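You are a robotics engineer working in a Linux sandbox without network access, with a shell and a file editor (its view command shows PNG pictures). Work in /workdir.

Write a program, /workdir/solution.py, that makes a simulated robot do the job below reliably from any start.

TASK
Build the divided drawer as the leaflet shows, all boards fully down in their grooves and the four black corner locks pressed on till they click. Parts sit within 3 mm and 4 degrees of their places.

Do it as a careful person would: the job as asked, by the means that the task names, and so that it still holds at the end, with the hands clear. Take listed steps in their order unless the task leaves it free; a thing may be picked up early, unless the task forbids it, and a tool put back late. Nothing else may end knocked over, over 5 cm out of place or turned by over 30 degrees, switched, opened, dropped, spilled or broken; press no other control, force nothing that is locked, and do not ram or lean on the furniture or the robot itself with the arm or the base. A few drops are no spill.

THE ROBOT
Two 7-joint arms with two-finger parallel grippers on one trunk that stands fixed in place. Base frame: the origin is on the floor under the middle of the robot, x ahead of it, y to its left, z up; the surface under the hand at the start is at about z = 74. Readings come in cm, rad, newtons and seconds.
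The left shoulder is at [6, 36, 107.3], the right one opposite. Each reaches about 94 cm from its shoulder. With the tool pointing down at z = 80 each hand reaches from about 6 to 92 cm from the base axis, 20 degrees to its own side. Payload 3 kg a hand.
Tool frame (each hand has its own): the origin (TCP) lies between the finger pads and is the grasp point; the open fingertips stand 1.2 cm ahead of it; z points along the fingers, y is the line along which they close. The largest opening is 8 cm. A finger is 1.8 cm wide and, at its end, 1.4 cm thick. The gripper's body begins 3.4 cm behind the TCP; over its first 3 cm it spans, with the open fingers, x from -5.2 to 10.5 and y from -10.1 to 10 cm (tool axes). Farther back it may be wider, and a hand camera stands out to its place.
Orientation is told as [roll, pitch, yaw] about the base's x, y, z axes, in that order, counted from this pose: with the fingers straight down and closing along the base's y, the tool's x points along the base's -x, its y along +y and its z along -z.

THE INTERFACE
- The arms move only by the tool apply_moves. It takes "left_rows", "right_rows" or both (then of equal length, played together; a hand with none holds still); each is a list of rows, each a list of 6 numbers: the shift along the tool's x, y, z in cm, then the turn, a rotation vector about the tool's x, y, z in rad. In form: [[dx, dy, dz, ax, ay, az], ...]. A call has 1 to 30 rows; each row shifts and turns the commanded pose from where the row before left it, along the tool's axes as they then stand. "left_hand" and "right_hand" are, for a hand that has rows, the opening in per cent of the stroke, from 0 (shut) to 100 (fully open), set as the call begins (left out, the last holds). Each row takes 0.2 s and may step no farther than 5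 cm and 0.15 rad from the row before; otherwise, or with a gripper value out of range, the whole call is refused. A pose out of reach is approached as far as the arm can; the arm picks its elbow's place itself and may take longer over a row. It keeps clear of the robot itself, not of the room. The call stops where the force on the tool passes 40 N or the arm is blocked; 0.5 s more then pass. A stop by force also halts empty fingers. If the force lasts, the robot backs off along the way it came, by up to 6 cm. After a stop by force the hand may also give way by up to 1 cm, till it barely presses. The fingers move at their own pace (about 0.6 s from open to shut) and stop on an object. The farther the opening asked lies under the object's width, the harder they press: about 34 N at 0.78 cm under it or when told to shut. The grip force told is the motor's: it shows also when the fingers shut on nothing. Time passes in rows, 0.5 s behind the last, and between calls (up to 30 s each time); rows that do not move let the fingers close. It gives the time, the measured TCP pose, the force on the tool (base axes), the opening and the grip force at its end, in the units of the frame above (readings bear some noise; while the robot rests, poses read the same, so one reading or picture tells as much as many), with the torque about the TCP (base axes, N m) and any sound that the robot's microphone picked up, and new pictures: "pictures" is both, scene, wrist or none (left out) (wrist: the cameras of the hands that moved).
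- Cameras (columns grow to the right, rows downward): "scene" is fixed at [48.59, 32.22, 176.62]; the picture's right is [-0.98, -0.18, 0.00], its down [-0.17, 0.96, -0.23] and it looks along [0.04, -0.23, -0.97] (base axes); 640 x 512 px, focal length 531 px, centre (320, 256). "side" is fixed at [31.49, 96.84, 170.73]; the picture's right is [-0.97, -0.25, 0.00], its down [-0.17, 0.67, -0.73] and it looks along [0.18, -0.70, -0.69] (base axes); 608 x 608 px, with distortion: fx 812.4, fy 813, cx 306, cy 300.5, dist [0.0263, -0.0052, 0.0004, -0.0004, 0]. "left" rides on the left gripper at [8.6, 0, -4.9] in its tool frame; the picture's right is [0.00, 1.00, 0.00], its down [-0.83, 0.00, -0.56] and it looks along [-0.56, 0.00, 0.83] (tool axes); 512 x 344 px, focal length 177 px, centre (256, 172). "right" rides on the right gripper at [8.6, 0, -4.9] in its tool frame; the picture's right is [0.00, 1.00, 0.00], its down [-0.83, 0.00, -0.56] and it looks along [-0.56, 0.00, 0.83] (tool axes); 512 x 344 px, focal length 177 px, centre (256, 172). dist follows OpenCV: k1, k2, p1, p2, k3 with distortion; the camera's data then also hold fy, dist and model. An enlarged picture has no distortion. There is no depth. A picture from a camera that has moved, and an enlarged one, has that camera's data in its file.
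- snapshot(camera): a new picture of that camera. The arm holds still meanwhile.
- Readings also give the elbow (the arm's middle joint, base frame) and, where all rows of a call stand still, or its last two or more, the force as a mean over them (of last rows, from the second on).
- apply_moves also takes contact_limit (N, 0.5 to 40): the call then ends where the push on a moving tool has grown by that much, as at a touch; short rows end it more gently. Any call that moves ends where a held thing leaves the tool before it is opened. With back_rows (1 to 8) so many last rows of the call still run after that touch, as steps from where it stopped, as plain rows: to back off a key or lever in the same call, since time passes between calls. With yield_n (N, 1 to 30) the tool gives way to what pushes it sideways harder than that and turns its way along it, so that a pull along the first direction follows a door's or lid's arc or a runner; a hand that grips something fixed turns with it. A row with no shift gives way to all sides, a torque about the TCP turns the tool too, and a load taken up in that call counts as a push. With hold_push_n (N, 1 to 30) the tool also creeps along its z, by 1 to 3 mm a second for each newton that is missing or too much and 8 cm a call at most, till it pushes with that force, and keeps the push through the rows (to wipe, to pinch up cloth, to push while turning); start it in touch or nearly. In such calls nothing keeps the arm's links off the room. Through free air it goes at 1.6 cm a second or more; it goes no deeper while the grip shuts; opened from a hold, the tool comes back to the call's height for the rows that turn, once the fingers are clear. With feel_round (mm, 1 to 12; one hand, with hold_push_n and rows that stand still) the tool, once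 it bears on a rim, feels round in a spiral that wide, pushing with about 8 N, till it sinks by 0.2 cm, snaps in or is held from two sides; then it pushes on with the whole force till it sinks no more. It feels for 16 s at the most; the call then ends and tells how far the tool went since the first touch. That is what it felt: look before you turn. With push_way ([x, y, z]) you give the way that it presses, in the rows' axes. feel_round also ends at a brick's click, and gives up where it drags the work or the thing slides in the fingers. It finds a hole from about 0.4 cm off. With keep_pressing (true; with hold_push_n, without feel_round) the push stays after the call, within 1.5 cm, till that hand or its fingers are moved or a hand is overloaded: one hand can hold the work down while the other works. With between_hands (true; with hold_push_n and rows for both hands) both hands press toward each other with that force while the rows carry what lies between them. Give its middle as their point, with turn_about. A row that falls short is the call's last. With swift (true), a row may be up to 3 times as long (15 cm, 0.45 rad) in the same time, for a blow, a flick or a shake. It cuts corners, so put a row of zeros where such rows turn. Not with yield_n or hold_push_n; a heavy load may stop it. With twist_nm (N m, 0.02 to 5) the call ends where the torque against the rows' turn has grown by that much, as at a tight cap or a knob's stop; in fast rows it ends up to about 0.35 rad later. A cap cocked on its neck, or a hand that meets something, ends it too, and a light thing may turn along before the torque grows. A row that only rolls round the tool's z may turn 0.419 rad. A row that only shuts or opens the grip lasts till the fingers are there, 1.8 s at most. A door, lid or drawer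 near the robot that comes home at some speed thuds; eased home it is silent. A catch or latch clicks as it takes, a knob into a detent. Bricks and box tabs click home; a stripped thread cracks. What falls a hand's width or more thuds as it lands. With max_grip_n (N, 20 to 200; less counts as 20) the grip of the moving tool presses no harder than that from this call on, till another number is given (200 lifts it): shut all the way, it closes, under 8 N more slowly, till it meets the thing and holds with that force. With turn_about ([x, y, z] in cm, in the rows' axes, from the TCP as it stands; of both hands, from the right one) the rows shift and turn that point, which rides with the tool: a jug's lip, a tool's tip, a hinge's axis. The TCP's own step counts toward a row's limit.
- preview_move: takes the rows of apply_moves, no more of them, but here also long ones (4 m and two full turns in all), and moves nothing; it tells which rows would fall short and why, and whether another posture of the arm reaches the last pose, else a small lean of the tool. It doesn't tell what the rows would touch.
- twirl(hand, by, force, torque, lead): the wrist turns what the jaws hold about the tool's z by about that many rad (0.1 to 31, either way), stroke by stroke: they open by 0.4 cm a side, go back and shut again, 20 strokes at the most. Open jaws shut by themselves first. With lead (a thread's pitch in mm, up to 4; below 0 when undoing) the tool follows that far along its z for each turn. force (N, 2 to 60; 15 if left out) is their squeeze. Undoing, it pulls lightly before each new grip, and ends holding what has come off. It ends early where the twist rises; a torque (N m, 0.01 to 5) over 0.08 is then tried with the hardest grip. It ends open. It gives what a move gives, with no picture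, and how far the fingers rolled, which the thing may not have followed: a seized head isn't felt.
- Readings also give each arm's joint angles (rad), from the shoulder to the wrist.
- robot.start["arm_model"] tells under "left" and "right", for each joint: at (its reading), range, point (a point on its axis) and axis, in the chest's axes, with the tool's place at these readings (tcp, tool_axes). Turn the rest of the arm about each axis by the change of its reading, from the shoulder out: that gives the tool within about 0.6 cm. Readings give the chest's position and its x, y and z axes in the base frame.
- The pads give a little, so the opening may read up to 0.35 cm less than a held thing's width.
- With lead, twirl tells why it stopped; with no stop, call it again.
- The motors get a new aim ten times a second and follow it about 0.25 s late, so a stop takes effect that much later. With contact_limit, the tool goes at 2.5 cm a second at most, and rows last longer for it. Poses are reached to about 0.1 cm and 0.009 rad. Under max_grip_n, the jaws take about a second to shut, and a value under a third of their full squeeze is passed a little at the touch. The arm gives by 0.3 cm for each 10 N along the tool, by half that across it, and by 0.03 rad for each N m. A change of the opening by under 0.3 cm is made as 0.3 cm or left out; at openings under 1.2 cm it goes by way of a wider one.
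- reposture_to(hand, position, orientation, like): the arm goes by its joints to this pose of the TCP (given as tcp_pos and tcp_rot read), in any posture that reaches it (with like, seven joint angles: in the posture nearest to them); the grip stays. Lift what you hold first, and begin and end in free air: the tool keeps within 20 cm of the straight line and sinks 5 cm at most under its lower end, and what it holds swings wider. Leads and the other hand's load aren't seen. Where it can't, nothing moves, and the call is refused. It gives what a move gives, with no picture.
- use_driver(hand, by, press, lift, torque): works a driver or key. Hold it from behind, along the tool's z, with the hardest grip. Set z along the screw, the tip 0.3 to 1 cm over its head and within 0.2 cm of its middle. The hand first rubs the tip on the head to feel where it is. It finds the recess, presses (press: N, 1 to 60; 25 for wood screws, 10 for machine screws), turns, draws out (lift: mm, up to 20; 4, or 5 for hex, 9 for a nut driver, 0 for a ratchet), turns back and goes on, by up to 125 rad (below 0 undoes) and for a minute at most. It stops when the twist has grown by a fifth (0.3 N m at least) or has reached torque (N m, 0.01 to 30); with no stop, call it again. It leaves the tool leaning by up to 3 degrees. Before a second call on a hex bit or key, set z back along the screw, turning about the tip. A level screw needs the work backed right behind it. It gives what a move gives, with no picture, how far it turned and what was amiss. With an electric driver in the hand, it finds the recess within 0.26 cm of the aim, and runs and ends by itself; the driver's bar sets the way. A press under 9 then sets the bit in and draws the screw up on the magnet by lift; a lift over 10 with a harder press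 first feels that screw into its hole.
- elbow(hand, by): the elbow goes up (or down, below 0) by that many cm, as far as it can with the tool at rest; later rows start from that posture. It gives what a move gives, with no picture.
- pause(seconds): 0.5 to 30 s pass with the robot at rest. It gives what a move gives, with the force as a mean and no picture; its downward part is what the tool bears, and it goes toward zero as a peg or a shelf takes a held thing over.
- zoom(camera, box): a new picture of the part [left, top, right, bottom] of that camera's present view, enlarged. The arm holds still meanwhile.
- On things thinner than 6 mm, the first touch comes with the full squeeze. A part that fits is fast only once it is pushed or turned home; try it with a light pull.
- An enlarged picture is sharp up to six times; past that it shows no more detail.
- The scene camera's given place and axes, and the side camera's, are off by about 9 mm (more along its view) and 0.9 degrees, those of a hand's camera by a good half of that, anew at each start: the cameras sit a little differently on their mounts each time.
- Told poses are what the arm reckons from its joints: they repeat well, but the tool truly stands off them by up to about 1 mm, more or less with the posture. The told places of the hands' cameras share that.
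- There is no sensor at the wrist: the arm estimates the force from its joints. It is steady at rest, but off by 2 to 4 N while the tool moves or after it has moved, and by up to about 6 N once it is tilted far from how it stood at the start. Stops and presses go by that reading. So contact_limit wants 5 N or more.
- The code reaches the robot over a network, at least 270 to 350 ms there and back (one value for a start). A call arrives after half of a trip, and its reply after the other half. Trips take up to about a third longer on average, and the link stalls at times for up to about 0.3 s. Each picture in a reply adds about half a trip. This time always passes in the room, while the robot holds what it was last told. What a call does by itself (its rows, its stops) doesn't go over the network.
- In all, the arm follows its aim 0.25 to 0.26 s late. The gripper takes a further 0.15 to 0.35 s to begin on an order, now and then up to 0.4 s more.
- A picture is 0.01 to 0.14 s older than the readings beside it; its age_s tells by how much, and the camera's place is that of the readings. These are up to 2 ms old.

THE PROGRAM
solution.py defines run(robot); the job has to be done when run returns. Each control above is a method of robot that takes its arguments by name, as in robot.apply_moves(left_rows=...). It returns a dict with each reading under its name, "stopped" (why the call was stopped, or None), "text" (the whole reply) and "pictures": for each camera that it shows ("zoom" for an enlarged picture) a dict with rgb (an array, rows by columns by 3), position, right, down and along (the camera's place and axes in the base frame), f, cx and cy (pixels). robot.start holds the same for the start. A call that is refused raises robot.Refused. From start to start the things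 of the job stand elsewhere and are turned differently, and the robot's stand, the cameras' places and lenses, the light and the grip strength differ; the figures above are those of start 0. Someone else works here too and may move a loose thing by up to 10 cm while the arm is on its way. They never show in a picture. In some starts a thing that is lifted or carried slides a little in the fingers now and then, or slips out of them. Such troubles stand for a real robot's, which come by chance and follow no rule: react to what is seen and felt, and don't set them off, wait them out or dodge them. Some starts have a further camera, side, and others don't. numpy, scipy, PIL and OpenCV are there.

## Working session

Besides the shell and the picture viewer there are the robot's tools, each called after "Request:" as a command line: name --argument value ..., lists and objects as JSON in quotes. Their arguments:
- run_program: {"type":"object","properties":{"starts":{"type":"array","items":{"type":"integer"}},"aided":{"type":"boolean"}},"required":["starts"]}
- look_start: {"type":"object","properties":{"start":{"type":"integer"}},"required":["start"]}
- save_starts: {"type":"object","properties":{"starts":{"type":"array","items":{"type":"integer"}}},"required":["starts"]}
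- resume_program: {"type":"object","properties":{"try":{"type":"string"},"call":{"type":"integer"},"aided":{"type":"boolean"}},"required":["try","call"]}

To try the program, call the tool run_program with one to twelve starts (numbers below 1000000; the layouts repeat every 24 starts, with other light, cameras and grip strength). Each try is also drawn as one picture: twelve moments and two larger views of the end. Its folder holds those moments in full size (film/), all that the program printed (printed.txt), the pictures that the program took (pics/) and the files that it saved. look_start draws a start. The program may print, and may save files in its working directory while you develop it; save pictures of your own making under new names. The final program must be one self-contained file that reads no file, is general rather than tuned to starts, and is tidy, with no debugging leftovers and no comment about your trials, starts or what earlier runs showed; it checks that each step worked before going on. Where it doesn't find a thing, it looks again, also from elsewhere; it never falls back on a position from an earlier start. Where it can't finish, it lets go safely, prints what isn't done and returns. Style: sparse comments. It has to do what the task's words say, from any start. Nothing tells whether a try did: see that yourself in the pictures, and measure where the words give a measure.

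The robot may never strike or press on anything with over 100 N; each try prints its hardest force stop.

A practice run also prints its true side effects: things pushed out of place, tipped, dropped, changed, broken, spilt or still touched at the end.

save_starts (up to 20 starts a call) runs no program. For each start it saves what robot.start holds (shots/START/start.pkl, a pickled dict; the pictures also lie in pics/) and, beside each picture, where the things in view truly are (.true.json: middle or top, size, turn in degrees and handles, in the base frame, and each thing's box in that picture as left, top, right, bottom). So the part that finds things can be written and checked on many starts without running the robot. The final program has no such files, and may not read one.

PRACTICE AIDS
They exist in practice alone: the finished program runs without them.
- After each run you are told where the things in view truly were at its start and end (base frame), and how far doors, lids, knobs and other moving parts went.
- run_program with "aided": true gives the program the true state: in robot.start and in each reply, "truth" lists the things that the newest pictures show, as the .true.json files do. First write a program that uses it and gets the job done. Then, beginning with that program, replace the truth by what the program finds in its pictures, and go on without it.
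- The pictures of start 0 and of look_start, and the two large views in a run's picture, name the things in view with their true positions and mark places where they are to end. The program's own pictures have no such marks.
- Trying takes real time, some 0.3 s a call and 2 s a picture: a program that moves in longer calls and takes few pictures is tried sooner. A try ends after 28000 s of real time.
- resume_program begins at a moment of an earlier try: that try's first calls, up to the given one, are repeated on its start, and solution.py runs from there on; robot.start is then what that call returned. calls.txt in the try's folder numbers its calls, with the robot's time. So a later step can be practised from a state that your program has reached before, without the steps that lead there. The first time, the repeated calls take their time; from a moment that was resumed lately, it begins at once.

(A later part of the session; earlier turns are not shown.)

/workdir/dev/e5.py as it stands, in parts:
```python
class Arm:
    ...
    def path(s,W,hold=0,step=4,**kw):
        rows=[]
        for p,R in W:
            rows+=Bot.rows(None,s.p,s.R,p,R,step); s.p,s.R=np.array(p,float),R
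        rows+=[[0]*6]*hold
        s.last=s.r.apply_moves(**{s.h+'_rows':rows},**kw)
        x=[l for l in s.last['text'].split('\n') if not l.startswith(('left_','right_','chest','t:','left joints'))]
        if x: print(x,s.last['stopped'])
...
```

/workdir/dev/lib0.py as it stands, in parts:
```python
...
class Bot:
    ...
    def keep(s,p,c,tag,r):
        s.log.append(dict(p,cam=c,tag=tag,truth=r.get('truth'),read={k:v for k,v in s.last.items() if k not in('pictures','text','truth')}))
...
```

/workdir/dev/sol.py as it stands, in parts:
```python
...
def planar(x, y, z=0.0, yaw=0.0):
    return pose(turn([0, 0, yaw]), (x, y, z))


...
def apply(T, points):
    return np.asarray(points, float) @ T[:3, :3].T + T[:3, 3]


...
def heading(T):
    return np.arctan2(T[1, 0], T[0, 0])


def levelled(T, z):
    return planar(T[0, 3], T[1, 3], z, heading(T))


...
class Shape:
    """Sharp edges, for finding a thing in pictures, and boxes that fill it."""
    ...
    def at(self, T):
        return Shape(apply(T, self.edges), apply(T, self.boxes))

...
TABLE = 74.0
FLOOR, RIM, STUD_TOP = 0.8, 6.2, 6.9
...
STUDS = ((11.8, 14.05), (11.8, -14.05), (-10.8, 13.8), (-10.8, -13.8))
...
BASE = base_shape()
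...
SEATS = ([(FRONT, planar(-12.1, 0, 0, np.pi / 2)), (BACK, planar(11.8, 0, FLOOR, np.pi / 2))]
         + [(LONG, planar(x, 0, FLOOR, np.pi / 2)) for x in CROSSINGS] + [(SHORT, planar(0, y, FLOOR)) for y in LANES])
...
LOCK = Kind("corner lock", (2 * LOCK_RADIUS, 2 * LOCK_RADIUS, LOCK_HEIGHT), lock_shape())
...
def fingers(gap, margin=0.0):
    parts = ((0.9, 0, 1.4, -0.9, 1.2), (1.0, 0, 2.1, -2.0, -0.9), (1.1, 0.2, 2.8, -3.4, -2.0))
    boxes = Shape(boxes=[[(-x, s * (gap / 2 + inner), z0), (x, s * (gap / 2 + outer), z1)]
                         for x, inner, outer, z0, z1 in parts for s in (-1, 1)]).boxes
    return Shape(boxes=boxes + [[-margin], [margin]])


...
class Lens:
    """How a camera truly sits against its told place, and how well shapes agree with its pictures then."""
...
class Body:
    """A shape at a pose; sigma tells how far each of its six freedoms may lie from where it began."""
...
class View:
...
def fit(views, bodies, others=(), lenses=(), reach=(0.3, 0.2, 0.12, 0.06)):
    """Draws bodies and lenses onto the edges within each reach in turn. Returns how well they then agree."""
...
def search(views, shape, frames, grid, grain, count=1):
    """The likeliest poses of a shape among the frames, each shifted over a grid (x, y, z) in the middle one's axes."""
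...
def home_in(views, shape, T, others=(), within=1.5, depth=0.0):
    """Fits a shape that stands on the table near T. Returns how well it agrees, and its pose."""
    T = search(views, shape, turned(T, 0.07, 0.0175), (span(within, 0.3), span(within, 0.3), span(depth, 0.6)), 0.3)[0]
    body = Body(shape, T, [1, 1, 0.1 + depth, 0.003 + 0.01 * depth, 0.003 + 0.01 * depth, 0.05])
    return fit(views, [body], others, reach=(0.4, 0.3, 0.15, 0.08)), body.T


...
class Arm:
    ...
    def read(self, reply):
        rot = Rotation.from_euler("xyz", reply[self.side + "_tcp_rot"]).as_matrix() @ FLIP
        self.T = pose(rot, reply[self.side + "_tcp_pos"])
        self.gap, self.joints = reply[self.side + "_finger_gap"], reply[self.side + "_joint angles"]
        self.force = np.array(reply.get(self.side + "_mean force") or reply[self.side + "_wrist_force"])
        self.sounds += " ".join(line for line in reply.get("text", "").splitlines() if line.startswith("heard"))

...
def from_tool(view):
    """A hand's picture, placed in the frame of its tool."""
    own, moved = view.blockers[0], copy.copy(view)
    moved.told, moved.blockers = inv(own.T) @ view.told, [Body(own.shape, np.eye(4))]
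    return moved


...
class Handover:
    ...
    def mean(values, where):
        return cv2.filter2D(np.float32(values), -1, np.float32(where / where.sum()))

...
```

```bash
cd /workdir && cat > dev/g3.py <<'E'
import pickle,numpy as np,sys,glob,re
sys.path.insert(0,'dev')
from sol import *
np.set_printoptions(precision=2,suppress=True,linewidth=200)
d=sys.argv[1]; a,b=map(int,sys.argv[2:4]) if len(sys.argv)>2 else (0,9999)
L=pickle.load(open(d+'/log.pkl','rb'))
txt=open(d+'/trace.txt').read()
g={int(m[0]):m[1] for m in re.findall(r'\[(\d+) \d+\] gauge_lock (.*)',txt)}
for i,p in enumerate(L):
    if p['call'] in g and a<=p['call']<=b:
        tr=p['truth']; tr=tr['things'] if isinstance(tr,dict) else tr or []
        T,gap,lT,ld=p['tool'][p['cam']]
        locks=[t for t in tr if 'lock' in t['name']]
        t=min(locks,key=lambda t:np.linalg.norm(np.array(t['centre'])-T[:3,3]))
        bel=apply(T@ld,np.array([0,0,.62]))
        D=L[i+1]['stands'][0] if i+1<len(L) else p['stands'][0]
        st=min(apply(D,[(*s,RIM) for s in STUDS]),key=lambda s:np.linalg.norm(s-bel))
        print(p['call'],'true',t['centre'],t['tilt'],'bel',bel,'stud est after',st,[(x['name'][7:11],x['centre'][:2],x['yaw']) for x in L[i-1]['truth'] if x['name'] in('drawer front','drawer back')] if isinstance(L[i-1]['truth'],list) else '')
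E
python3 dev/g3.py runs/029_start82; python3 dev/g3.py runs/027_start4 460 520; python3 - <<'E'
import pickle
L=pickle.load(open('/workdir/runs/029_start82/log.pkl','rb')); print(str(L[-1]['truth'])[:900])
E
```

```text
231 true [69.4, -15.4, 82.1] 0 bel [ 69.33 -15.37  82.1 ] stud est after [ 69.44 -15.39  80.04] [('fron', [44.4, -1.4], -90.0), ('back', [69.5, -1.4], -90.0)]
238 true [69.5, -15.5, 82.1] 0 bel [ 69.41 -15.41  82.04] stud est after [ 69.5  -15.39  80.08] [('fron', [44.4, -1.5], -90.0), ('back', [69.5, -1.4], -90.0)]
244 true [69.8, -15.4, 82.2] 2 bel [ 69.77 -15.32  82.15] stud est after [ 69.51 -15.4   80.09] [('fron', [44.4, -1.5], -90.0), ('back', [69.5, -1.3], -90.0)]
249 true [69.2, -15.5, 82.1] 3 bel [ 69.2  -15.48  82.12] stud est after [ 69.52 -15.37  80.07] [('fron', [44.4, -1.5], -90.0), ('back', [69.5, -1.3], -90.0)]
269 true [69.2, 12.7, 82.4] 0 bel [69.34 12.73 82.39] stud est after [69.43 12.71 80.01] [('fron', [44.4, -1.4], -90.0), ('back', [69.4, -1.4], -90.0)]
275 true [69.3, 12.7, 82.1] 1 bel [69.41 12.71 82.05] stud est after [69.42 12.73 79.99] [('fron', [44.4, -1.4], -90.0), ('back', [69.4, -1.4], -90.0)]
295 true [46.8, -15.3, 82.1] 0 bel [ 46.9  -15.21  82.09] stud est after [ 46.76 -15.13  80.17] [('fron', [44.4, -1.4], -90.0), ('back', [69.5, -1.3], -90.0)]
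303 true [46.6, -15.2, 82.2] 0 bel [ 46.75 -15.14  82.19] stud est after [ 46.74 -15.1   80.15] [('fron', [44.4, -1.4], -90.0), ('back', [69.5, -1.3], -90.0)]
308 true [46.3, -15.2, 82.2] 0 bel [ 46.46 -15.09  82.12] stud est after [ 46.88 -15.1   80.18] [('fron', [44.4, -1.4], -90.0), ('back', [69.5, -1.3], -90.0)]
314 true [47.1, -15.2, 82.3] 1 bel [ 47.16 -15.1   82.23] stud est after [ 46.9  -15.1   80.12] [('fron', [44.4, -1.4], -90.0), ('back', [69.5, -1.3], -90.0)]
319 true [46.8, -15.5, 82.2] 0 bel [ 46.9  -15.44  82.16] stud est after [ 46.87 -15.09  80.17] [('fron', [44.4, -1.4], -90.0), ('back', [69.5, -1.3], -90.0)]
325 true [46.7, -14.9, 82.2] 1 bel [ 46.8  -14.8   82.12] stud est after [ 46.88 -15.1   80.16] [('fron', [44.4, -1.4], -90.0), ('back', [69.5, -1.3], -90.0)]
345 true [46.8, -15.2, 82.2] 0 bel [ 46.95 -15.07  82.12] stud est after [ 46.9  -15.1   80.16] [('fron', [44.4, -1.4], -90.0), ('back', [69.5, -1.3], -90.0)]
363 true [46.8, 12.5, 82.3] 0 bel [46.81 12.48 82.25] stud est after [46.87 12.5  80.19] [('fron', [44.4, -1.4], -90.0), ('back', [69.5, -1.3], -90.0)]
463 true [37.0, -27.3, 82.2] 0 bel [ 36.94 -27.38  82.24] stud est after [ 36.76 -27.71  80.52] [('fron', [34.4, -41.3], -90.0), ('back', [59.4, -41.5], -90.0)]
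471 true [36.8, -27.6, 82.5] 1 bel [ 36.8  -27.67  82.52] stud est after [ 36.77 -27.73  80.55] [('fron', [34.4, -41.3], -90.0), ('back', [59.4, -41.5], -90.0)]
477 true [36.8, -27.4, 82.6] 1 bel [ 36.83 -27.45  82.57] stud est after [ 36.76 -27.73  80.56] [('fron', [34.4, -41.3], -90.0), ('back', [59.4, -41.5], -90.0)]
484 true [36.8, -27.9, 82.6] 1 bel [ 36.75 -27.99  82.55] stud est after [ 36.76 -27.75  80.56] [('fron', [34.4, -41.3], -90.0), ('back', [59.4, -41.5], -90.0)]
490 true [36.5, -27.7, 82.6] 1 bel [ 36.5  -27.77  82.63] stud est after [ 36.74 -27.78  80.54] [('fron', [34.4, -41.3], -90.0), ('back', [59.4, -41.5], -90.0)]
496 true [37.0, -27.8, 82.6] 1 bel [ 37.04 -27.85  82.56] stud est after [ 36.75 -27.77  80.56] [('fron', [34.4, -41.3], -90.0), ('back', [59.4, -41.5], -90.0)]
514 true [36.9, -27.7, 82.7] 1 bel [ 36.86 -27.73  82.64] stud est after [ 36.75 -27.79  80.57] [('fron', [34.4, -41.3], -90.0), ('back', [59.4, -41.5], -90.0)]
[{'name': 'drawer front', 'centre': [44.4, -1.4, 77.1], 'size': [31.2, 3.7, 6.2], 'yaw': -90.0, 'tilt': 0, 'foot_top_z': [74.0, 80.2]}, {'name': 'drawer back', 'centre': [69.5, -1.3, 77.5], 'size': [27.0, 1.2, 5.4], 'yaw': -90.0, 'tilt': 0, 'foot_top_z': [74.8, 80.2]}, {'name': 'long divider', 'centre': [57.7, -1.4, 77.1], 'size': [27.0, 0.6, 4.6], 'yaw': 90.0, 'tilt': 0, 'foot_top_z': [74.8, 79.4]}, {'name': 'long divider', 'centre': [52.1, -1.4, 77.1], 'size': [27.0, 0.6, 4.6], 'yaw': -90.0, 'tilt': 0, 'foot_top_z': [74.8, 79.4]}, {'name': 'long divider', 'centre': [63.3, -1.3, 77.1], 'size': [27.0, 0.6, 4.6], 'yaw': 90.0, 'tilt': 0, 'foot_top_z': [74.8, 79.4]}, {'name': 'short divider', 'centre': [57.6, -8.0, 77.1], 'size': [23.0, 0.6, 4.6], 'yaw': 0.0, 'tilt': 0, 'foot_top_z': [74.8, 79.4]}, {'name': 'short divider', 'centre':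 [57.7, -1.4, 77.1], 'size': [23.0, 0.6, 4.6], 'yaw': 0.0,
```

View /workdir/runs/029_start82/d041_track.jpg

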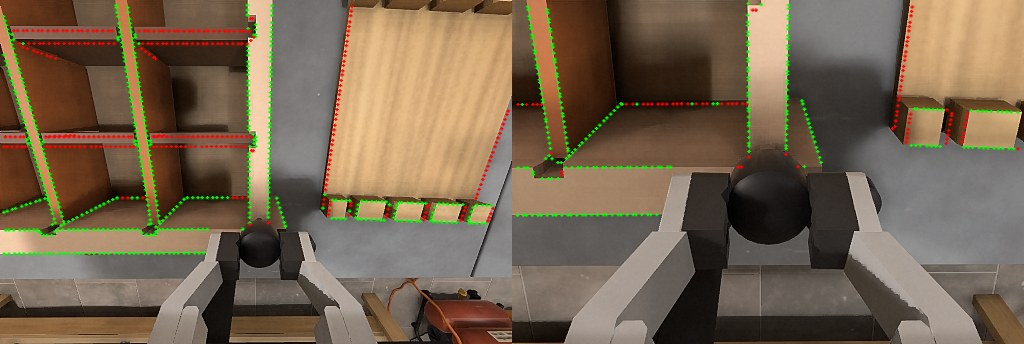

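```bash
cd /workdir && cat > dev/g4.py <<'E'
# collects hover views with truth
import pickle,numpy as np,sys,glob,re
sys.path.insert(0,'dev')
from sol import *
S=[]
for d in sorted(glob.glob('runs/02[179]_*')+glob.glob('runs/03*')):
    try: L=pickle.load(open(d+'/log.pkl','rb'))
    except Exception: continue
    txt=open(d+'/trace.txt').read()
    g=[int(m) for m in re.findall(r'\[(\d+) \d+\] gauge_lock',txt)]
    ok=[int(m) for m in re.findall(r'\[(\d+) \d+\] press_lock True',txt)]
    tr=lambda p:p['truth'] or []
    for i,p in enumerate(L):
        if p['call'] not in g or not tr(p) and not tr(L[i-1]): continue
        T,gap,lT,ld=p['tool'][p['cam']]
        bel=apply(T@ld,np.zeros(3))
        locks=[t for t in tr(p)+tr(L[i-1]) if 'lock' in t['name']]
        t=min(locks,key=lambda t:np.linalg.norm(np.array(t['centre'])-bel))
        if t['tilt']>5: continue
        k=int(np.argmin(np.linalg.norm(apply(p['stands'][0],[(*s,RIM) for s in STUDS])-bel,axis=1)))
        fb=lambda q:{x['name']:np.array(x['centre'][:2]) for x in tr(q) if x['name'] in('drawer front','drawer back')}
        now={**fb(L[i-1]),**fb(p)}; est=[]
        for q in L[i+1:]:
            for x in tr(q):
                if 'lock' in x['name'] and abs(x['centre'][2]-80.9)<.06 and np.linalg.norm(np.array(x['centre'][:2])-bel[:2])<1:
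                    f=fb(q); m=[np.abs(f[n]-now[n]).max() for n in f if n in now]
                    if m and max(m)<.11 and len(est)<3: est.append(x['centre'][:2])
        if not est: continue
        nxt=re.search(r'\[(\d+) \d+\] guarded -1.6 went .*? z ([\d.]+)',txt[txt.index(f"[{p['call']} "):])
        S.append(dict(run=d,call=p['call'],pics=[L[i-1],p],k=k,stud=np.mean(est,0),lock=np.array(t['centre']),z=float(nxt[2]) if nxt else 0))
pickle.dump(S,open('/tmp/hover.pkl','wb')); print(len(S))
E
python3 dev/g4.py; cat > dev/g5.py <<'E'
import pickle,numpy as np,sys
sys.path.insert(0,'dev')
from sol import *
np.set_printoptions(precision=2,suppress=True,linewidth=200)
S=pickle.load(open('/tmp/hover.pkl','rb'))
FULL=sum((k.shape.at(s) for k,s in SEATS),BASE)
def views(s):
    out=[]
    for p in s['pics']:
        T,gap,lT,ld=p['tool'][p['cam']]; L=Lens(.6,.015); L.T=lT
        out.append(View(p,L,[Body(fingers(gap,0.12)+Shape(boxes=[[(-3.0,-10,-9),(3.0,10,-3.6)]]),T),Body(LOCK.shape,T@ld)]))
    return out,T,ld
def near(shape,c,r):
    E=[]
    for a,b in shape.edges:
        n=max(1,int(np.linalg.norm(b-a)/2)); t=np.linspace(0,1,n+1)
        P=a+(b-a)*t[:,None]; keep=np.linalg.norm((P[1:]+P[:-1])[:,:2]/2-c[:2],axis=1)<r
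        if keep.any(): i=np.flatnonzero(keep); E.append([P[i[0]],P[i[-1]+1]])
    return Shape(E,shape.boxes)
R={}
for s in S:
    vs,T,ld=views(s); D0=s['pics'][1]['stands'][0]; st=np.array([*STUDS[s['k']],RIM]); bel=apply(T@ld,np.zeros(3))
    true=s['stud']-s['lock'][:2]; r={}
    sc,D=home_in(vs,FULL,D0,within=.6)
    r['now']=apply(levelled(D,D[2,3]),st); r['tilted']=apply(D,st)
    sc,D=home_in(vs,FULL,levelled(D0,TABLE),within=.6)
    r['reset level']=apply(levelled(D,D[2,3]),st); r['reset tilted']=apply(D,st)
    for rad in (5,8,12):
        for name,sg in (('z0',[.5,.5,.01,1e-4,1e-4,.01]),('z1',[.5,.5,.05,1e-4,1e-4,.01])):
            C=planar(*apply(D,st)[:2],TABLE+RIM,heading(D)); b=Body(near(FULL,st,rad).at(planar(*-st)),C,sg)
            fit(vs,[b],reach=(.25,.2,.12,.08)); r[f'near{rad}{name}']=b.T[:3,3]
    fv=[from_tool(v) for v in vs]
    lb=Body(LOCK.shape,ld,[.3,.1,.005,1e-3,1e-3,1e-3]); sc=fit(fv,[lb],reach=(.25,.2,.15,.1,.08,.06)); bel2=apply(T@lb.T,np.zeros(3))
    Rt=T[:2,:2]/np.linalg.norm(T[:2,:2],axis=0)
    for n,v in r.items():
        R.setdefault(n,[]).append(Rt.T@(v[:2]-bel[:2]-true)); R.setdefault(n+' +inhand',[]).append(Rt.T@(v[:2]-bel2[:2]-true))
    s['err']=R['now'][-1]
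    if '-v' in sys.argv: print(s['run'][5:],s['call'],s['k'],'z',s['z'],'hit' if s['z']<82.12 else 'MISS',R['now'][-1],R['near8z0'][-1],R['near8z0 +inhand'][-1],round(sc,2))
for n,v in R.items():
    v=np.array(v); a=np.linalg.norm(v,axis=1); print(f'{n:24}',v.mean(0),v.std(0),'rms %.3f p90 %.2f max %.2f'%(np.sqrt((a**2).mean()),np.percentile(a,90),a.max()))
E
python3 dev/g5.py -v
```

```text
86
021_start10 229 0 z 81.91 hit [0.07 0.1 ] [0.1  0.11] [-0.02  0.04] 0.49
021_start10 255 1 z 81.88 hit [ 0.05 -0.04] [ 0.05 -0.05] [-0.06 -0.03] 0.48
021_start10 275 3 z 82.12 MISS [-0.16  0.06] [-0.18  0.03] [-0.18  0.01] 0.54
021_start11 245 1 z 81.99 hit [ 0.09 -0.  ] [ 0.08 -0.01] [0.08 0.02] 0.56
021_start11 271 0 z 82.09 hit [-0.09 -0.05] [-0.1  -0.03] [-0.02 -0.03] 0.47
021_start11 293 2 z 82.04 hit [-0.01  0.  ] [-0.11 -0.15] [-0.19 -0.18] 0.59
021_start11 323 3 z 82.07 hit [-0.11 -0.12] [-0.37 -0.13] [-0.37 -0.06] 0.42
021_start17 193 1 z 82.06 hit [0.02 0.07] [-0.04  0.05] [-0.02  0.01] 0.59
021_start17 215 3 z 81.93 hit [ 0.02 -0.05] [-0.   -0.04] [-0.04 -0.04] 0.62
021_start17 236 0 z 81.94 hit [0.01 0.11] [-0.05  0.12] [-0.02  0.06] 0.52
021_start22 241 0 z 81.92 hit [-0.04 -0.05] [-0.04 -0.04] [-0.03 -0.01] 0.56
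021_start22 268 1 z 81.94 hit [-0.18  0.03] [-0.23  0.03] [-0.23  0.03] 0.58
021_start22 287 3 z 81.92 hit [-0.01 -0.  ] [-0.03 -0.01] [-0.09 -0.03] 0.5
021_start4 188 3 z 81.83 hit [-0.05 -0.  ] [-0.09  0.01] [-0.13  0.02] 0.44
021_start4 227 2 z 81.82 hit [-0.06  0.04] [-0.11  0.01] [-0.14  0.01] 0.53
021_start8 220 1 z 82.35 MISS [-0.02 -0.  ] [-0.11 -0.03] [-0.22  0.01] 0.52
021_start8 248 0 z 81.89 hit [0.08 0.08] [0.06 0.05] [-0.02  0.09] 0.55
021_start8 270 3 z 82.02 hit [ 0.01 -0.07] [-0.01 -0.09] [-0.04 -0.06] 0.47
021_start9 201 3 z 81.85 hit [0.07 0.01] [0.06 0.  ] [-0.09  0.05] 0.45
021_start9 219 1 z 81.86 hit [0.04 0.04] [0.05 0.04] [-0.07  0.04] 0.5
021_start9 239 0 z 81.92 hit [-0.1   0.06] [-0.09  0.04] [-0.12  0.05] 0.54
027_start1 296 1 z 81.92 hit [ 0.04 -0.08] [ 0.07 -0.09] [-0.07 -0.17] 0.56
027_start1 320 0 z 81.92 hit [-0.03  0.03] [-0.03  0.03] [-0.09  0.07] 0.64
027_start1 343 2 z 81.89 hit [0.12 0.23] [0.02 0.2 ] [-0.04  0.19] 0.62
027_start13 258 1 z 82.26 MISS [0.11 0.04] [0.08 0.04] [0.04 0.1 ] 0.66
027_start13 265 1 z 81.87 hit [0.12 0.02] [0.09 0.02] [0.06 0.08] 0.67
027_start13 283 0 z 82.3 MISS [-0.14 -0.12] [-0.17 -0.13] [-0.2   0.02] 0.55
027_start13 301 2 z 81.97 hit [0.13 0.1 ] [0.1  0.09] [0.01 0.1 ] 0.48
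027_start14 205 0 z 82.09 hit [0.02 0.03] [-0.02 -0.01] [-0.21 -0.02] 0.46
027_start14 224 1 z 82.27 MISS [-0.01 -0.13] [-0.04 -0.13] [-0.08 -0.08] 0.19
027_start14 245 3 z 82.4 MISS [-0.05 -0.08] [-0.11 -0.07] [-0.15  0.02] 0.63
027_start14 252 3 z 81.87 hit [-0.02 -0.13] [-0.07 -0.11] [-0.11 -0.05] 0.64
027_start15 243 0 z 82.47 MISS [-0.31  0.07] [-0.3   0.04] [-0.22  0.02] 0.6
027_start15 252 0 z 82.48 MISS [-0.24  0.01] [-0.22 -0.02] [-0.18 -0.06] 0.59
027_start15 260 0 z 82.48 MISS [-0.24  0.03] [-0.22 -0.01] [-0.17 -0.07] 0.58
027_start15 268 0 z 81.92 hit [-0.34  0.01] [-0.33 -0.02] [-0.22 -0.06] 0.6
027_start15 306 1 z 81.91 hit [-0.17 -0.1 ] [-0.18 -0.11] [-0.22 -0.1 ] 0.67
027_start15 328 2 z 81.91 hit [ 0.06 -0.01] [ 0.01 -0.07] [-0.   -0.02] 0.62
027_start16 214 0 z 81.89 hit [0.01 0.13] [-0.02  0.14] [-0.08  0.11] 0.63
027_start16 232 1 z 82.05 hit [ 0.09 -0.02] [ 0.09 -0.03] [ 0.04 -0.01] 0.58
027_start16 259 3 z 81.71 hit [ 0.11 -0.1 ] [ 0.09 -0.1 ] [-0.03 -0.13] 0.54
027_start17 218 1 z 81.98 hit [-0.02  0.08] [-0.01  0.1 ] [-0.04  0.08] 0.58
027_start17 239 3 z 81.94 hit [ 0.02 -0.09] [-0.11 -0.09] [-0.1  -0.08] 0.63
027_start17 262 0 z 81.91 hit [-0.06  0.1 ] [-0.09  0.1 ] [-0.13 -0.03] 0.52
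027_start4 423 3 z 81.96 hit [ 0.06 -0.07] [-0.08 -0.06] [-0.1  -0.02] 0.43
027_start4 443 1 z 81.9 hit [ 0.08 -0.09] [-0.   -0.05] [-0.04  0.  ] 0.51
027_start4 463 2 z 82.53 MISS [ 0.   -0.07] [-0.23 -0.28] [-0.27 -0.26] 0.48
027_start4 471 2 z 82.52 MISS [ 0.02 -0.02] [-0.18 -0.06] [-0.19 -0.04] 0.52
027_start4 477 2 z 82.53 MISS [0.05 0.02] [-0.14 -0.03] [-0.16 -0.  ] 0.53
027_start4 484 2 z 82.52 MISS [ 0.09 -0.06] [-0.11 -0.11] [-0.13 -0.1 ] 0.5
027_start4 490 2 z 82.49 MISS [0.03 0.01] [-0.13 -0.04] [-0.24 -0.03] 0.47
027_start4 496 2 z 82.49 MISS [0.04 0.04] [-0.14 -0.16] [-0.16 -0.17] 0.51
027_start4 514 2 z 81.88 hit [ 0.06 -0.04] [-0.11 -0.09] [-0.17 -0.05] 0.49
027_start4 540 0 z 81.85 hit [ 0.01 -0.02] [ 0.   -0.02] [-0.05  0.04] 0.54
027_start6 220 3 z 81.97 hit [-0.03 -0.09] [-0.14 -0.1 ] [-0.2  -0.04] 0.64
027_start6 240 1 z 81.93 hit [-0.05 -0.03] [-0.09 -0.02] [-0.13  0.  ] 0.63
027_start6 257 0 z 81.99 hit [-0.08 -0.  ] [-0.08 -0.02] [-0.16  0.02] 0.59
027_start6 284 2 z 81.8 hit [0.07 0.01] [ 0.03 -0.  ] [-0.08  0.03] 0.56
029_start79 205 0 z 81.98 hit [ 0.01 -0.  ] [-0.04  0.  ] [-0.06 -0.01] 0.57
029_start79 224 1 z 82.0 hit [ 0.06 -0.03] [0.01 0.01] [ 0.03 -0.  ] 0.55
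029_start79 242 3 z 81.99 hit [ 0.05 -0.  ] [ 0.01 -0.04] [-0.02 -0.02] 0.51
029_start80 227 1 z 81.91 hit [-0.1   0.02] [-0.2   0.01] [-0.16  0.02] 0.55
029_start80 310 0 z 82.48 MISS [-0.21  0.02] [-0.23 -0.03] [-0.09 -0.01] 0.57
029_start80 317 0 z 82.48 MISS [-0.3  0.1] [-0.32  0.06] [-0.15  0.04] 0.58
029_start80 322 0 z 82.47 MISS [-0.23  0.08] [-0.25  0.03] [-0.07  0.01] 0.57
029_start80 327 0 z 81.92 hit [-0.23  0.1 ] [-0.25  0.06] [-0.05  0.05] 0.57
029_start80 351 3 z 82.12 MISS [0.05 0.05] [0.01 0.1 ] [0.02 0.12] 0.57
029_start82 231 1 z 82.18 MISS [-0.12  0.  ] [-0.04 -0.06] [-0.22 -0.09] 0.48
029_start82 238 1 z 82.23 MISS [-0.19 -0.08] [-0.11 -0.13] [-0.25 -0.14] 0.48
029_start82 244 1 z 82.4 MISS [-0.13 -0.07] [-0.07 -0.12] [-0.14 -0.08] 0.44
029_start82 249 1 z 81.89 hit [-0.14  0.01] [-0.06 -0.05] [-0.17 -0.03] 0.39
029_start82 269 0 z 82.55 MISS [-0.15 -0.04] [-0.04 -0.04] [-0.06 -0.  ] 0.47
029_start82 275 0 z 82.02 hit [-0.15 -0.09] [-0.02 -0.09] [-0.02 -0.05] 0.55
029_start82 295 3 z 82.5 MISS [-0.16  0.01] [-0.12  0.02] [-0.2   0.08] 0.42
029_start82 303 3 z 82.5 MISS [-0.22 -0.05] [-0.19 -0.04] [-0.24  0.01] 0.43
029_start82 308 3 z 82.49 MISS [-0.24  0.02] [-0.21  0.03] [-0.25  0.04] 0.5
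029_start82 314 3 z 82.49 MISS [-0.04  0.03] [-0.07  0.04] [-0.14  0.05] 0.39
029_start82 319 3 z 82.46 MISS [-0.01 -0.06] [-0.17 -0.04] [-0.2  -0.02] 0.5
029_start82 325 3 z 82.45 MISS [-0.02 -0.01] [-0.18  0.01] [-0.19  0.06] 0.56
029_start82 345 3 z 81.95 hit [-0.05  0.02] [-0.2   0.02] [-0.26  0.06] 0.5
029_start83 213 1 z 82.04 hit [0.01 0.05] [0.01 0.05] [-0.03 -0.02] 0.58
029_start83 239 0 z 82.04 hit [-0.02 -0.08] [-0.   -0.07] [-0.06 -0.05] 0.57
029_start83 262 2 z 82.04 hit [-0.03 -0.06] [-0.02 -0.05] [-0.   -0.01] 0.62
029_start83 295 3 z 82.06 hit [-0.01  0.  ] [-0.01 -0.01] [-0.01  0.05] 0.49
029_start84 232 1 z 81.88 hit [-0.05  0.1 ] [-0.01  0.11] [-0.01  0.09] 0.48
029_start84 257 0 z 81.88 hit [-0.04  0.12] [-0.09  0.13] [-0.19  0.04] 0.57
now                      [-0.04 -0.  ] [0.11 0.07] rms 0.135 p90 0.23 max 0.34
now +inhand              [-0.07  0.01] [0.1  0.06] rms 0.133 p90 0.22 max 0.33
tilted                   [-0.03 -0.01] [0.11 0.07] rms 0.134 p90 0.21 max 0.33
tilted +inhand           [-0.06  0.  ] [0.1  0.06] rms 0.131 p90 0.22 max 0.33
reset level              [-0.05 -0.01] [0.11 0.07] rms 0.143 p90 0.24 max 0.34
reset level +inhand      [-0.08  0.  ] [0.1  0.06] rms 0.143 p90 0.23 max 0.33
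reset tilted             [-0.04 -0.01] [0.11 0.07] rms 0.141 p90 0.23 max 0.33
reset tilted +inhand     [-0.07 -0.  ] [0.1  0.07] rms 0.140 p90 0.23 max 0.33
near5z0                  [-0.08 -0.01] [0.11 0.07] rms 0.156 p90 0.23 max 0.37
near5z0 +inhand          [-0.11 -0.  ] [0.09 0.07] rms 0.159 p90 0.24 max 0.36
near5z1                  [-0.06 -0.01] [0.12 0.07] rms 0.152 p90 0.25 max 0.36
near5z1 +inhand          [-0.09 -0.  ] [0.1  0.07] rms 0.150 p90 0.23 max 0.35
near8z0                  [-0.08 -0.02] [0.11 0.08] rms 0.155 p90 0.23 max 0.39
near8z0 +inhand          [-0.11 -0.01] [0.09 0.07] rms 0.160 p90 0.24 max 0.38
near8z1                  [-0.05 -0.01] [0.12 0.07] rms 0.146 p90 0.23 max 0.34
near8z1 +inhand          [-0.08 -0.  ] [0.1  0.07] rms 0.146 p90 0.23 max 0.31
near12z0                 [-0.07 -0.02] [0.11 0.08] rms 0.152 p90 0.23 max 0.37
near12z0 +inhand         [-0.1 -0. ] [0.09 0.07] rms 0.156 p90 0.24 max 0.39
near12z1                 [-0.04 -0.01] [0.11 0.07] rms 0.142 p90 0.23 max 0.33
near12z1 +inhand         [-0.08 -0.  ] [0.1  0.07] rms 0.140 p90 0.23 max 0.32
```

```bash
cd /workdir && cat src/f_boards.py
```

```text
# ---------------------------------------------------------------- boards

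FINGER_ROOM = 1.3
HOVER = STUD_TOP + 0.5


def board_ends(kind):
    return [(kind.length / 2, 0, 0), (-kind.length / 2, 0, 0)]


def board_hold(end, offset, height, tilt):
    """The tool in a board's frame. The offset counts from the board's middle toward the camera."""
    return planar(0, 0, 0, end) @ tool_pose((-offset, 0, height), 0, tilt)


def board_holds(kind):
    """The holds with which a board can be seated, as (cost, pose)."""
    tilts, depths = {0.33: 0, 0.45: 0.25, 0.2: 0.4, 0.05: 2.5, -0.2: 5}, {1.5: 0, 1.05: 0.4, 0.6: 1.0}
    return [(1.2 * rank + tilts[tilt] + depths[depth], board_hold(end, offset, kind.height - depth, tilt))
            for end in (0, np.pi) for rank, offset in enumerate(kind.holds) for tilt in tilts for depth in depths]


def cramp(arm, T, opening, bodies):
    """A cost for little room round the fingers and the hand."""
    beside = clearance(apply(T, fingers(opening).skin()), bodies)
    above = arm.room(T, PALM.skin(), bodies) if beside > -0.3 else 0
    return 8 * max(0, 0.2 - beside) + 8 * max(0, 0.45 - above) if above > 0.1 else np.inf


def seating(bench, arm, kind, put):
    """What it costs to let a board go with the tool at this pose."""
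    cost = arm.strain(put, raised(put, 8))
    return cost + cramp(arm, put, kind.thickness + FINGER_ROOM, bench.stands() + bench.leaflets) if np.isfinite(cost) else cost


class Carry:
    """A way to bring a board from a stand to a pose."""

    def __init__(self, arm, stand, board, hold, goal, cost):
        self.arm, self.stand, self.board, self.hold, self.opening = arm, stand, board, hold, None
        self.pick, self.put = stand.T @ board[1] @ hold, goal @ hold
        self.cost = (cost + arm.strain(self.pick, raised(self.pick, 8)) + arm.strain(self.put, raised(self.put, 8))
                     + 0.5 * arm.parked + (not arm.lens.quality) + 0.01 * apart(self.pick, self.put, (0, 0, 0))
                     + 0.1 * abs(sum(arm.roll(self.pick)) - sum(arm.roll(self.put))))

    def weigh_room(self, bench):
        """Adds to the cost where the hand has little room, and chooses the fingers' opening."""
        kind = self.board[0]
        rest = bench.things(self.stand) + [Body(self.stand.without(self.board), self.stand.T)]
        cost, self.opening = min((cramp(self.arm, self.pick, kind.thickness + room, rest) + extra, kind.thickness + room)
                                 for room, extra in ((FINGER_ROOM, 0), (0.7, 0.3)))
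        self.cost += cost + cramp(self.arm, self.put, kind.thickness + FINGER_ROOM, rest)
        skin = np.r_[PALM.skin(), apply(inv(self.hold), kind.shape.skin())]
        if np.isfinite(self.cost) and bench.route(self.arm, self.pick, self.put, skin)[0] < 0.1:
            self.cost = np.inf


def cheapest(bench, plans, limit=np.inf):
    """The plan that costs least, and less than the limit, once the room for it has been weighed, or None."""
    best = None
    for plan in sorted(plans, key=lambda p: p.cost):
        if plan.cost >= limit:
            break
        plan.weigh_room(bench)
        if plan.cost < limit:
            best, limit = plan, plan.cost
    return best


def easiest_carry(bench, sources, goals):
    """The best way for one of the (stand, board) pairs to one of the goals, or None."""
    return cheapest(bench, (Carry(arm, stand, board, hold, goal, cost) for arm in bench.arms for stand, board in sources
                            for goal in goals for cost, hold in board_holds(board[0])))


def grip_board(bench, carry):
    """Shuts the fingers on a board, if it stands where known. Returns its pose in the tool frame, or None."""
    arm, stand, (kind, slot) = carry.arm, carry.stand, carry.board
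    bench.ready(arm)
    bench.travel(arm, raised(stand.T @ slot @ carry.hold, 7), carry.opening)
    views = [arm.look()]
    if not bench.track(arm, stand, views):
        return None
    body = Body(kind.shape, stand.level() @ slot, [0.3, 0.1, 0.05, 0.001, 0.001, 0.005])
    if fit(views, [body], [Body(stand.without(carry.board), stand.T)]) < 0.4 * arm.lens.quality:
        return None
    pick = body.T @ carry.hold
    arm.move(raised(pick, 3.0), step=2.0)
    arm.align(raised(pick, 3.0), np.eye(4), 16, (0.15, 0.1))
    if not arm.lower(arm.T[2, 3] - pick[2, 3], 0.5, guard=9):
        arm.move(opening=0)
        if abs(arm.gap - kind.thickness + 0.05) < 0.25:
            held = apply(inv(arm.T), body.T[:3, 3])
            return pose(inv(carry.hold)[:3, :3], held * (1, 0, 1))
        arm.release(carry.opening)
    arm.lower(-6, 2.0)
    return None


def slide_drawer(bench, pull):
    """Slides the drawer by its front till it stands that far forward of its first place."""
    drawer, front = bench.drawer, bench.drawer.parts[0]
    for _ in range(5):
        shift = planar(-pull - apply(inv(drawer.home), drawer.T[:3, 3])[0], 0)
        if abs(shift[0, 3]) < 1:
            return
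        carry = easiest_carry(bench, [(drawer, front)], [drawer.T @ shift @ front[1]])
        if carry is None:
            break
        if grip_board(bench, carry) is not None:
            arm, before = carry.arm, carry.arm.T
            arm.move(shifted(before, drawer.level()[:3, :3] @ shift[:3, 3]), step=0.4, guard=25)
            arm.release(FRONT.thickness + FINGER_ROOM)
            drawer.T = shifted(drawer.T, (arm.T - before)[:3, 3] * (1, 1, 0))
            arm.lower(-7, 1.5)
            bench.track(arm, drawer, [arm.look()])
            return
    raise Trouble("the drawer can't be slid along")


def with_room(bench, plan, easy):
    """Plans a step; if it costs more than easy, tries whether it goes better with the drawer slid a little."""
    drawer, best = bench.drawer, plan()
    if best is not None and best.cost < easy or not drawer.parts:
        return best
    here, least, chosen = drawer.T, np.inf if best is None else best.cost - 2, None
    for pull in (0.0, 2.0, 3.0, 4.0, -2.0, -3.3, -4.2):
        shift = -pull - apply(inv(drawer.home), here[:3, 3])[0]
        drawer.T = here @ planar(shift, 0)
        if abs(shift) > 1 and clearance(apply(drawer.T, drawer.shape.skin()), bench.things(drawer)) > 0.1:
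            trial = plan()
            if trial is not None and trial.cost + 0.2 * abs(pull) < least:
                least, chosen = trial.cost + 0.2 * abs(pull), pull
    drawer.T = here
    if chosen is None:
        return best
    slide_drawer(bench, chosen)
    return plan()


def board_guesses(views, shape, known):
    """Fits a held board in several ways, about its point of grip. Yields (merit, pose)."""
    way = abs(np.diff(shape.edges, axis=1)[:, 0])
    sides, ends = (Shape(shape.edges[keep], shape.boxes) for keep in (way[:, 0] > 1, (way[:, 0] < 1) & (way[:, 1] > 0.1)))

    def merit(T):
        on_ends = [m.support(max(0.8, m.view.f / 600)) for m in mark(views, [Body(ends, T)])]
        on_ends = np.concatenate(on_ends + [np.zeros(0)])
        return agreement(mark(views, [Body(sides, T)])) + 0.5 * (on_ends - 0.4).sum() / (len(on_ends) + 4)

    steady = Body(shape, known, [0.15, 0.1, 0.05, 0.003, 0.004, 0.005])
    fit(views, [steady], reach=(0.2, 0.15, 0.1, 0.06, 0.05, 0.04))
    yield merit(steady.T) + 0.06, steady.T
    for pitch, drop in ((0, 0), (0.15, 0), (-0.15, 0), (0, 0.8)):
        line = Body(sides, known @ twist([0, 0, -drop, 0, pitch, 0]), [0.001, 0.1, 0.3, 0.003, 0.2, 0.005])
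        fit(views, [line], reach=(0.25, 0.2, 0.12, 0.08, 0.05, 0.04))
        for guess in [line.T] + search(views, ends, [line.T], (span(2.5, 0.05), [0], [0]), 0.08, 2):
            body = Body(shape, guess, [0.3, 0.1, 0.1, 0.003, 0.05, 0.005])
            fit(views, [body], reach=(0.1, 0.06, 0.05, 0.04))
            yield merit(body.T) - 0.03 * np.linalg.norm(body.T[:3, 3] - known[:3, 3]), body.T


def gauge_board(load, views):
    """Measures how a board sits in the fingers. Returns its pose in the tool frame."""
    views, shapes = [from_tool(view) for view in views], [load.kind.shape]
    eye = apply(inv(load.T), views[0].T[:3, 3])[1]
    if abs(eye) > load.kind.thickness / 2:  # a face shows, so its foot may make the outline
        edges = shapes[0].edges.copy()
        edges[(abs(edges[:, 1, 0] - edges[:, 0, 0]) > 1) & (edges[:, 0, 1] * eye > 0), :, 2] = 0.15
        shapes.append(Shape(edges, shapes[0].boxes))
    grip = planar(*apply(inv(load.T), (0, 0, 0.3)))
    found = [guess for shape in shapes for guess in board_guesses(views, shape.at(inv(grip)), load.T @ grip)]
    return max(found, key=lambda f: f[0])[1] @ inv(grip)


def close_views(arm):
    kind = arm.load.kind
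    top = apply(arm.load.T, [(x, 0, kind.height) for x in span(kind.length / 2 + 1.2, 0.4)])
    return arm.look_closely(apply(arm.T, top[top[:, 0] > 1.5]), 2.5)


def way_in(kind, low):
    """A board's poses, from over the rim to well inside its grooves, against its seat but with heights over the table."""
    if kind is FRONT:  # the dovetails guide it from outside only
        return [planar(0, 0.13, HOVER), planar(0, 0.13, RIM - 1.1)], planar(0, 0.04)
    corner = planar(low * kind.length / 2, 0)
    slanted = corner @ twist([0, 0, 0, 0, low * 0.05, 0]) @ inv(corner)
    # The low end enters first and goes to the back of its groove, which leaves all the play to the other end.
    way = [planar(-0.15 * low, 0, z) @ slanted for z in (HOVER, RIM - 0.7, RIM - 0.7)] + [planar(0.12 * low, 0, RIM - 0.7) @ slanted] * 2
    return way + [planar(0.12 * low, 0, RIM - 0.8), planar(0, 0, RIM - 1.2)], np.eye(4)


def measure_both(bench, arm, in_doubt):
    """Measures the held board and the drawer under it. Tells whether the drawer stood where known."""
    load, views = arm.load, close_views(arm)
    held = gauge_board(load, views)
    if in_doubt or apart(held, load.T, board_ends(load.kind)) > 0.3:
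        above = raised(arm.T, 5)
        for side in (-1, 1):
            arm.move(above, bench.aside(arm, above, (6 * side, 3 * side)), step=2.0)
            views += close_views(arm)
        held = gauge_board(load, views)
    load.T = held
    return bench.track(arm, bench.drawer, views)


def tipped(arm):
    """Measures the held board anew. Returns by what angle its end at +x has risen in the fingers."""
    before, arm.load.T = arm.load.T, gauge_board(arm.load, close_views(arm))
    return (inv(before) @ arm.load.T)[2, 0]


def insert_board(bench, arm, seat, in_doubt):
    """Lowers the held board into its grooves and lets it go."""
    drawer, kind = bench.drawer, arm.load.kind
    ends, bias, caught = board_ends(kind), 0.0, 0

    def heights():
        return apply(arm.T @ arm.load.T, ends)[:, 2] - drawer.T[2, 3]

    for _ in range(10):
        bench.travel(arm, drawer.T @ levelled(seat, HOVER) @ inv(arm.load.T))
        if not measure_both(bench, arm, in_doubt):
            continue
        place, hold = drawer.level() @ levelled(seat, 0) @ planar(bias, 0), inv(arm.load.T)
        if apart(arm.T @ arm.load.T, raised(place, HOVER), ends) > 1.0:
            bench.travel(arm, raised(place, HOVER) @ hold)
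        low = caught or max((-1, 1), key=lambda end: arm.slack(place @ way_in(kind, end)[0][0] @ hold))
        way, inside = way_in(kind, low)
        arm.align(place @ way[0] @ hold, arm.load.T, kind.length, (0.04 if kind is FRONT else 0.06, 0.08))
        stopped = arm.move(*(place @ T @ hold for T in way[1:]), step=0.3, guard=7)
        slip = tipped(arm)
        if not stopped and abs(slip) < 0.035:
            arm.move(*(raised(place @ inside @ hold, z) for z in (RIM - 2.1, seat[2, 3] - 0.6)), step=0.4, guard=9)
            if heights().max() > seat[2, 3] + 0.4:
                slip = tipped(arm)
            if heights().max() < RIM - 2:
                arm.lower(-0.1, 0.2)
                arm.release(kind.thickness + FINGER_ROOM)
                return
        if abs(slip) > 0.02 and kind is not FRONT:
            caught = np.sign(slip)
            bias = np.clip(bias - 0.1 * caught, -0.3, 0.3)
        arm.lower(heights().min() - HOVER - 0.5, 1.0)
        in_doubt = True
    raise Trouble(f"the {kind.name} doesn't go into its grooves")


def is_down(kind, T):
    """Tells whether a board with this pose against its seat is fully down in its grooves."""
    off = apply(T, [(x, 0, z) for x, _, _ in board_ends(kind) for z in (0, kind.height)]) - [
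        (x, 0, z) for x, _, _ in board_ends(kind) for z in (0, kind.height)]
    return abs(off).max() < 0.55


def inspect_board(bench, arm, kind, seat):
    """Looks from the side whether a board that was let go in its grooves is fully down."""
    drawer, above = bench.drawer, raised(arm.T, 7)
    arm.move(above, bench.aside(arm, above, (-11, 11, -7, 7)), step=2.0)
    views = [arm.look()]
    drawer.T = home_in(views, drawer.shape, drawer.T, [Body(kind.shape, drawer.T @ seat)], within=0.3)[1]
    frames = [drawer.T @ raised(seat, 2.8) @ twist([0, 0, 0, 0, a, 0]) for a in span(0.3, 0.02)]
    found = []
    for guess in [drawer.T @ seat] + search(views, kind.shape, frames, (span(0.45, 0.15), [0], span(2.7, 0.15)), 0.15, 3):
        body = Body(kind.shape, guess, [0.1, 0.04, 0.2, 0.005, 0.015, 0.003])
        score = fit(views, [body], [drawer], reach=(0.2, 0.15, 0.1, 0.06))
        down = is_down(kind, inv(drawer.T @ seat) @ body.T)
        found.append((score + 0.12 * down, down))
    score, down = max(found)
    if score < 0.45 * arm.lens.quality or not down:
        raise Lost(kind, drawer.T @ seat)


def fetch_board(bench, kind, seats):
    """Takes a board from a holder. Returns the arm that holds it, or None."""
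    sources = [(holder, board) for holder in bench.holders for board in holder.parts if board[0] is kind]
    carry = with_room(bench, lambda: easiest_carry(bench, sources, [bench.drawer.T @ T for T in seats]), 6)
    if carry is None:
        raise Trouble(f"no hand can bring the {kind.name} to its place")
    arm, holder, known = carry.arm, carry.stand, carry.stand.T
    held = grip_board(bench, carry)
    if held is None and apart(holder.T, known, board_ends(kind)) > 1:
        return None
    holder.remove(carry.board)
    if held is None:
        raise Lost(kind, holder.T @ carry.board[1])
    arm.load = Load(kind, held, arm.T)
    arm.lower(-2.5, 0.8)
    return arm


def put_back(bench, arm):
    """Brings what a hand holds to where it was taken, and lets it go on touching. Returns its pose."""
    load = arm.load
    bench.travel(arm, raised(load.origin, 3))
    arm.lower(20, 0.4, guard=7)
    arm.release(min(arm.gap + FINGER_ROOM, Arm.STROKE))
    T = arm.T @ load.T
    arm.lower(-7, 1.5)
    return T
```

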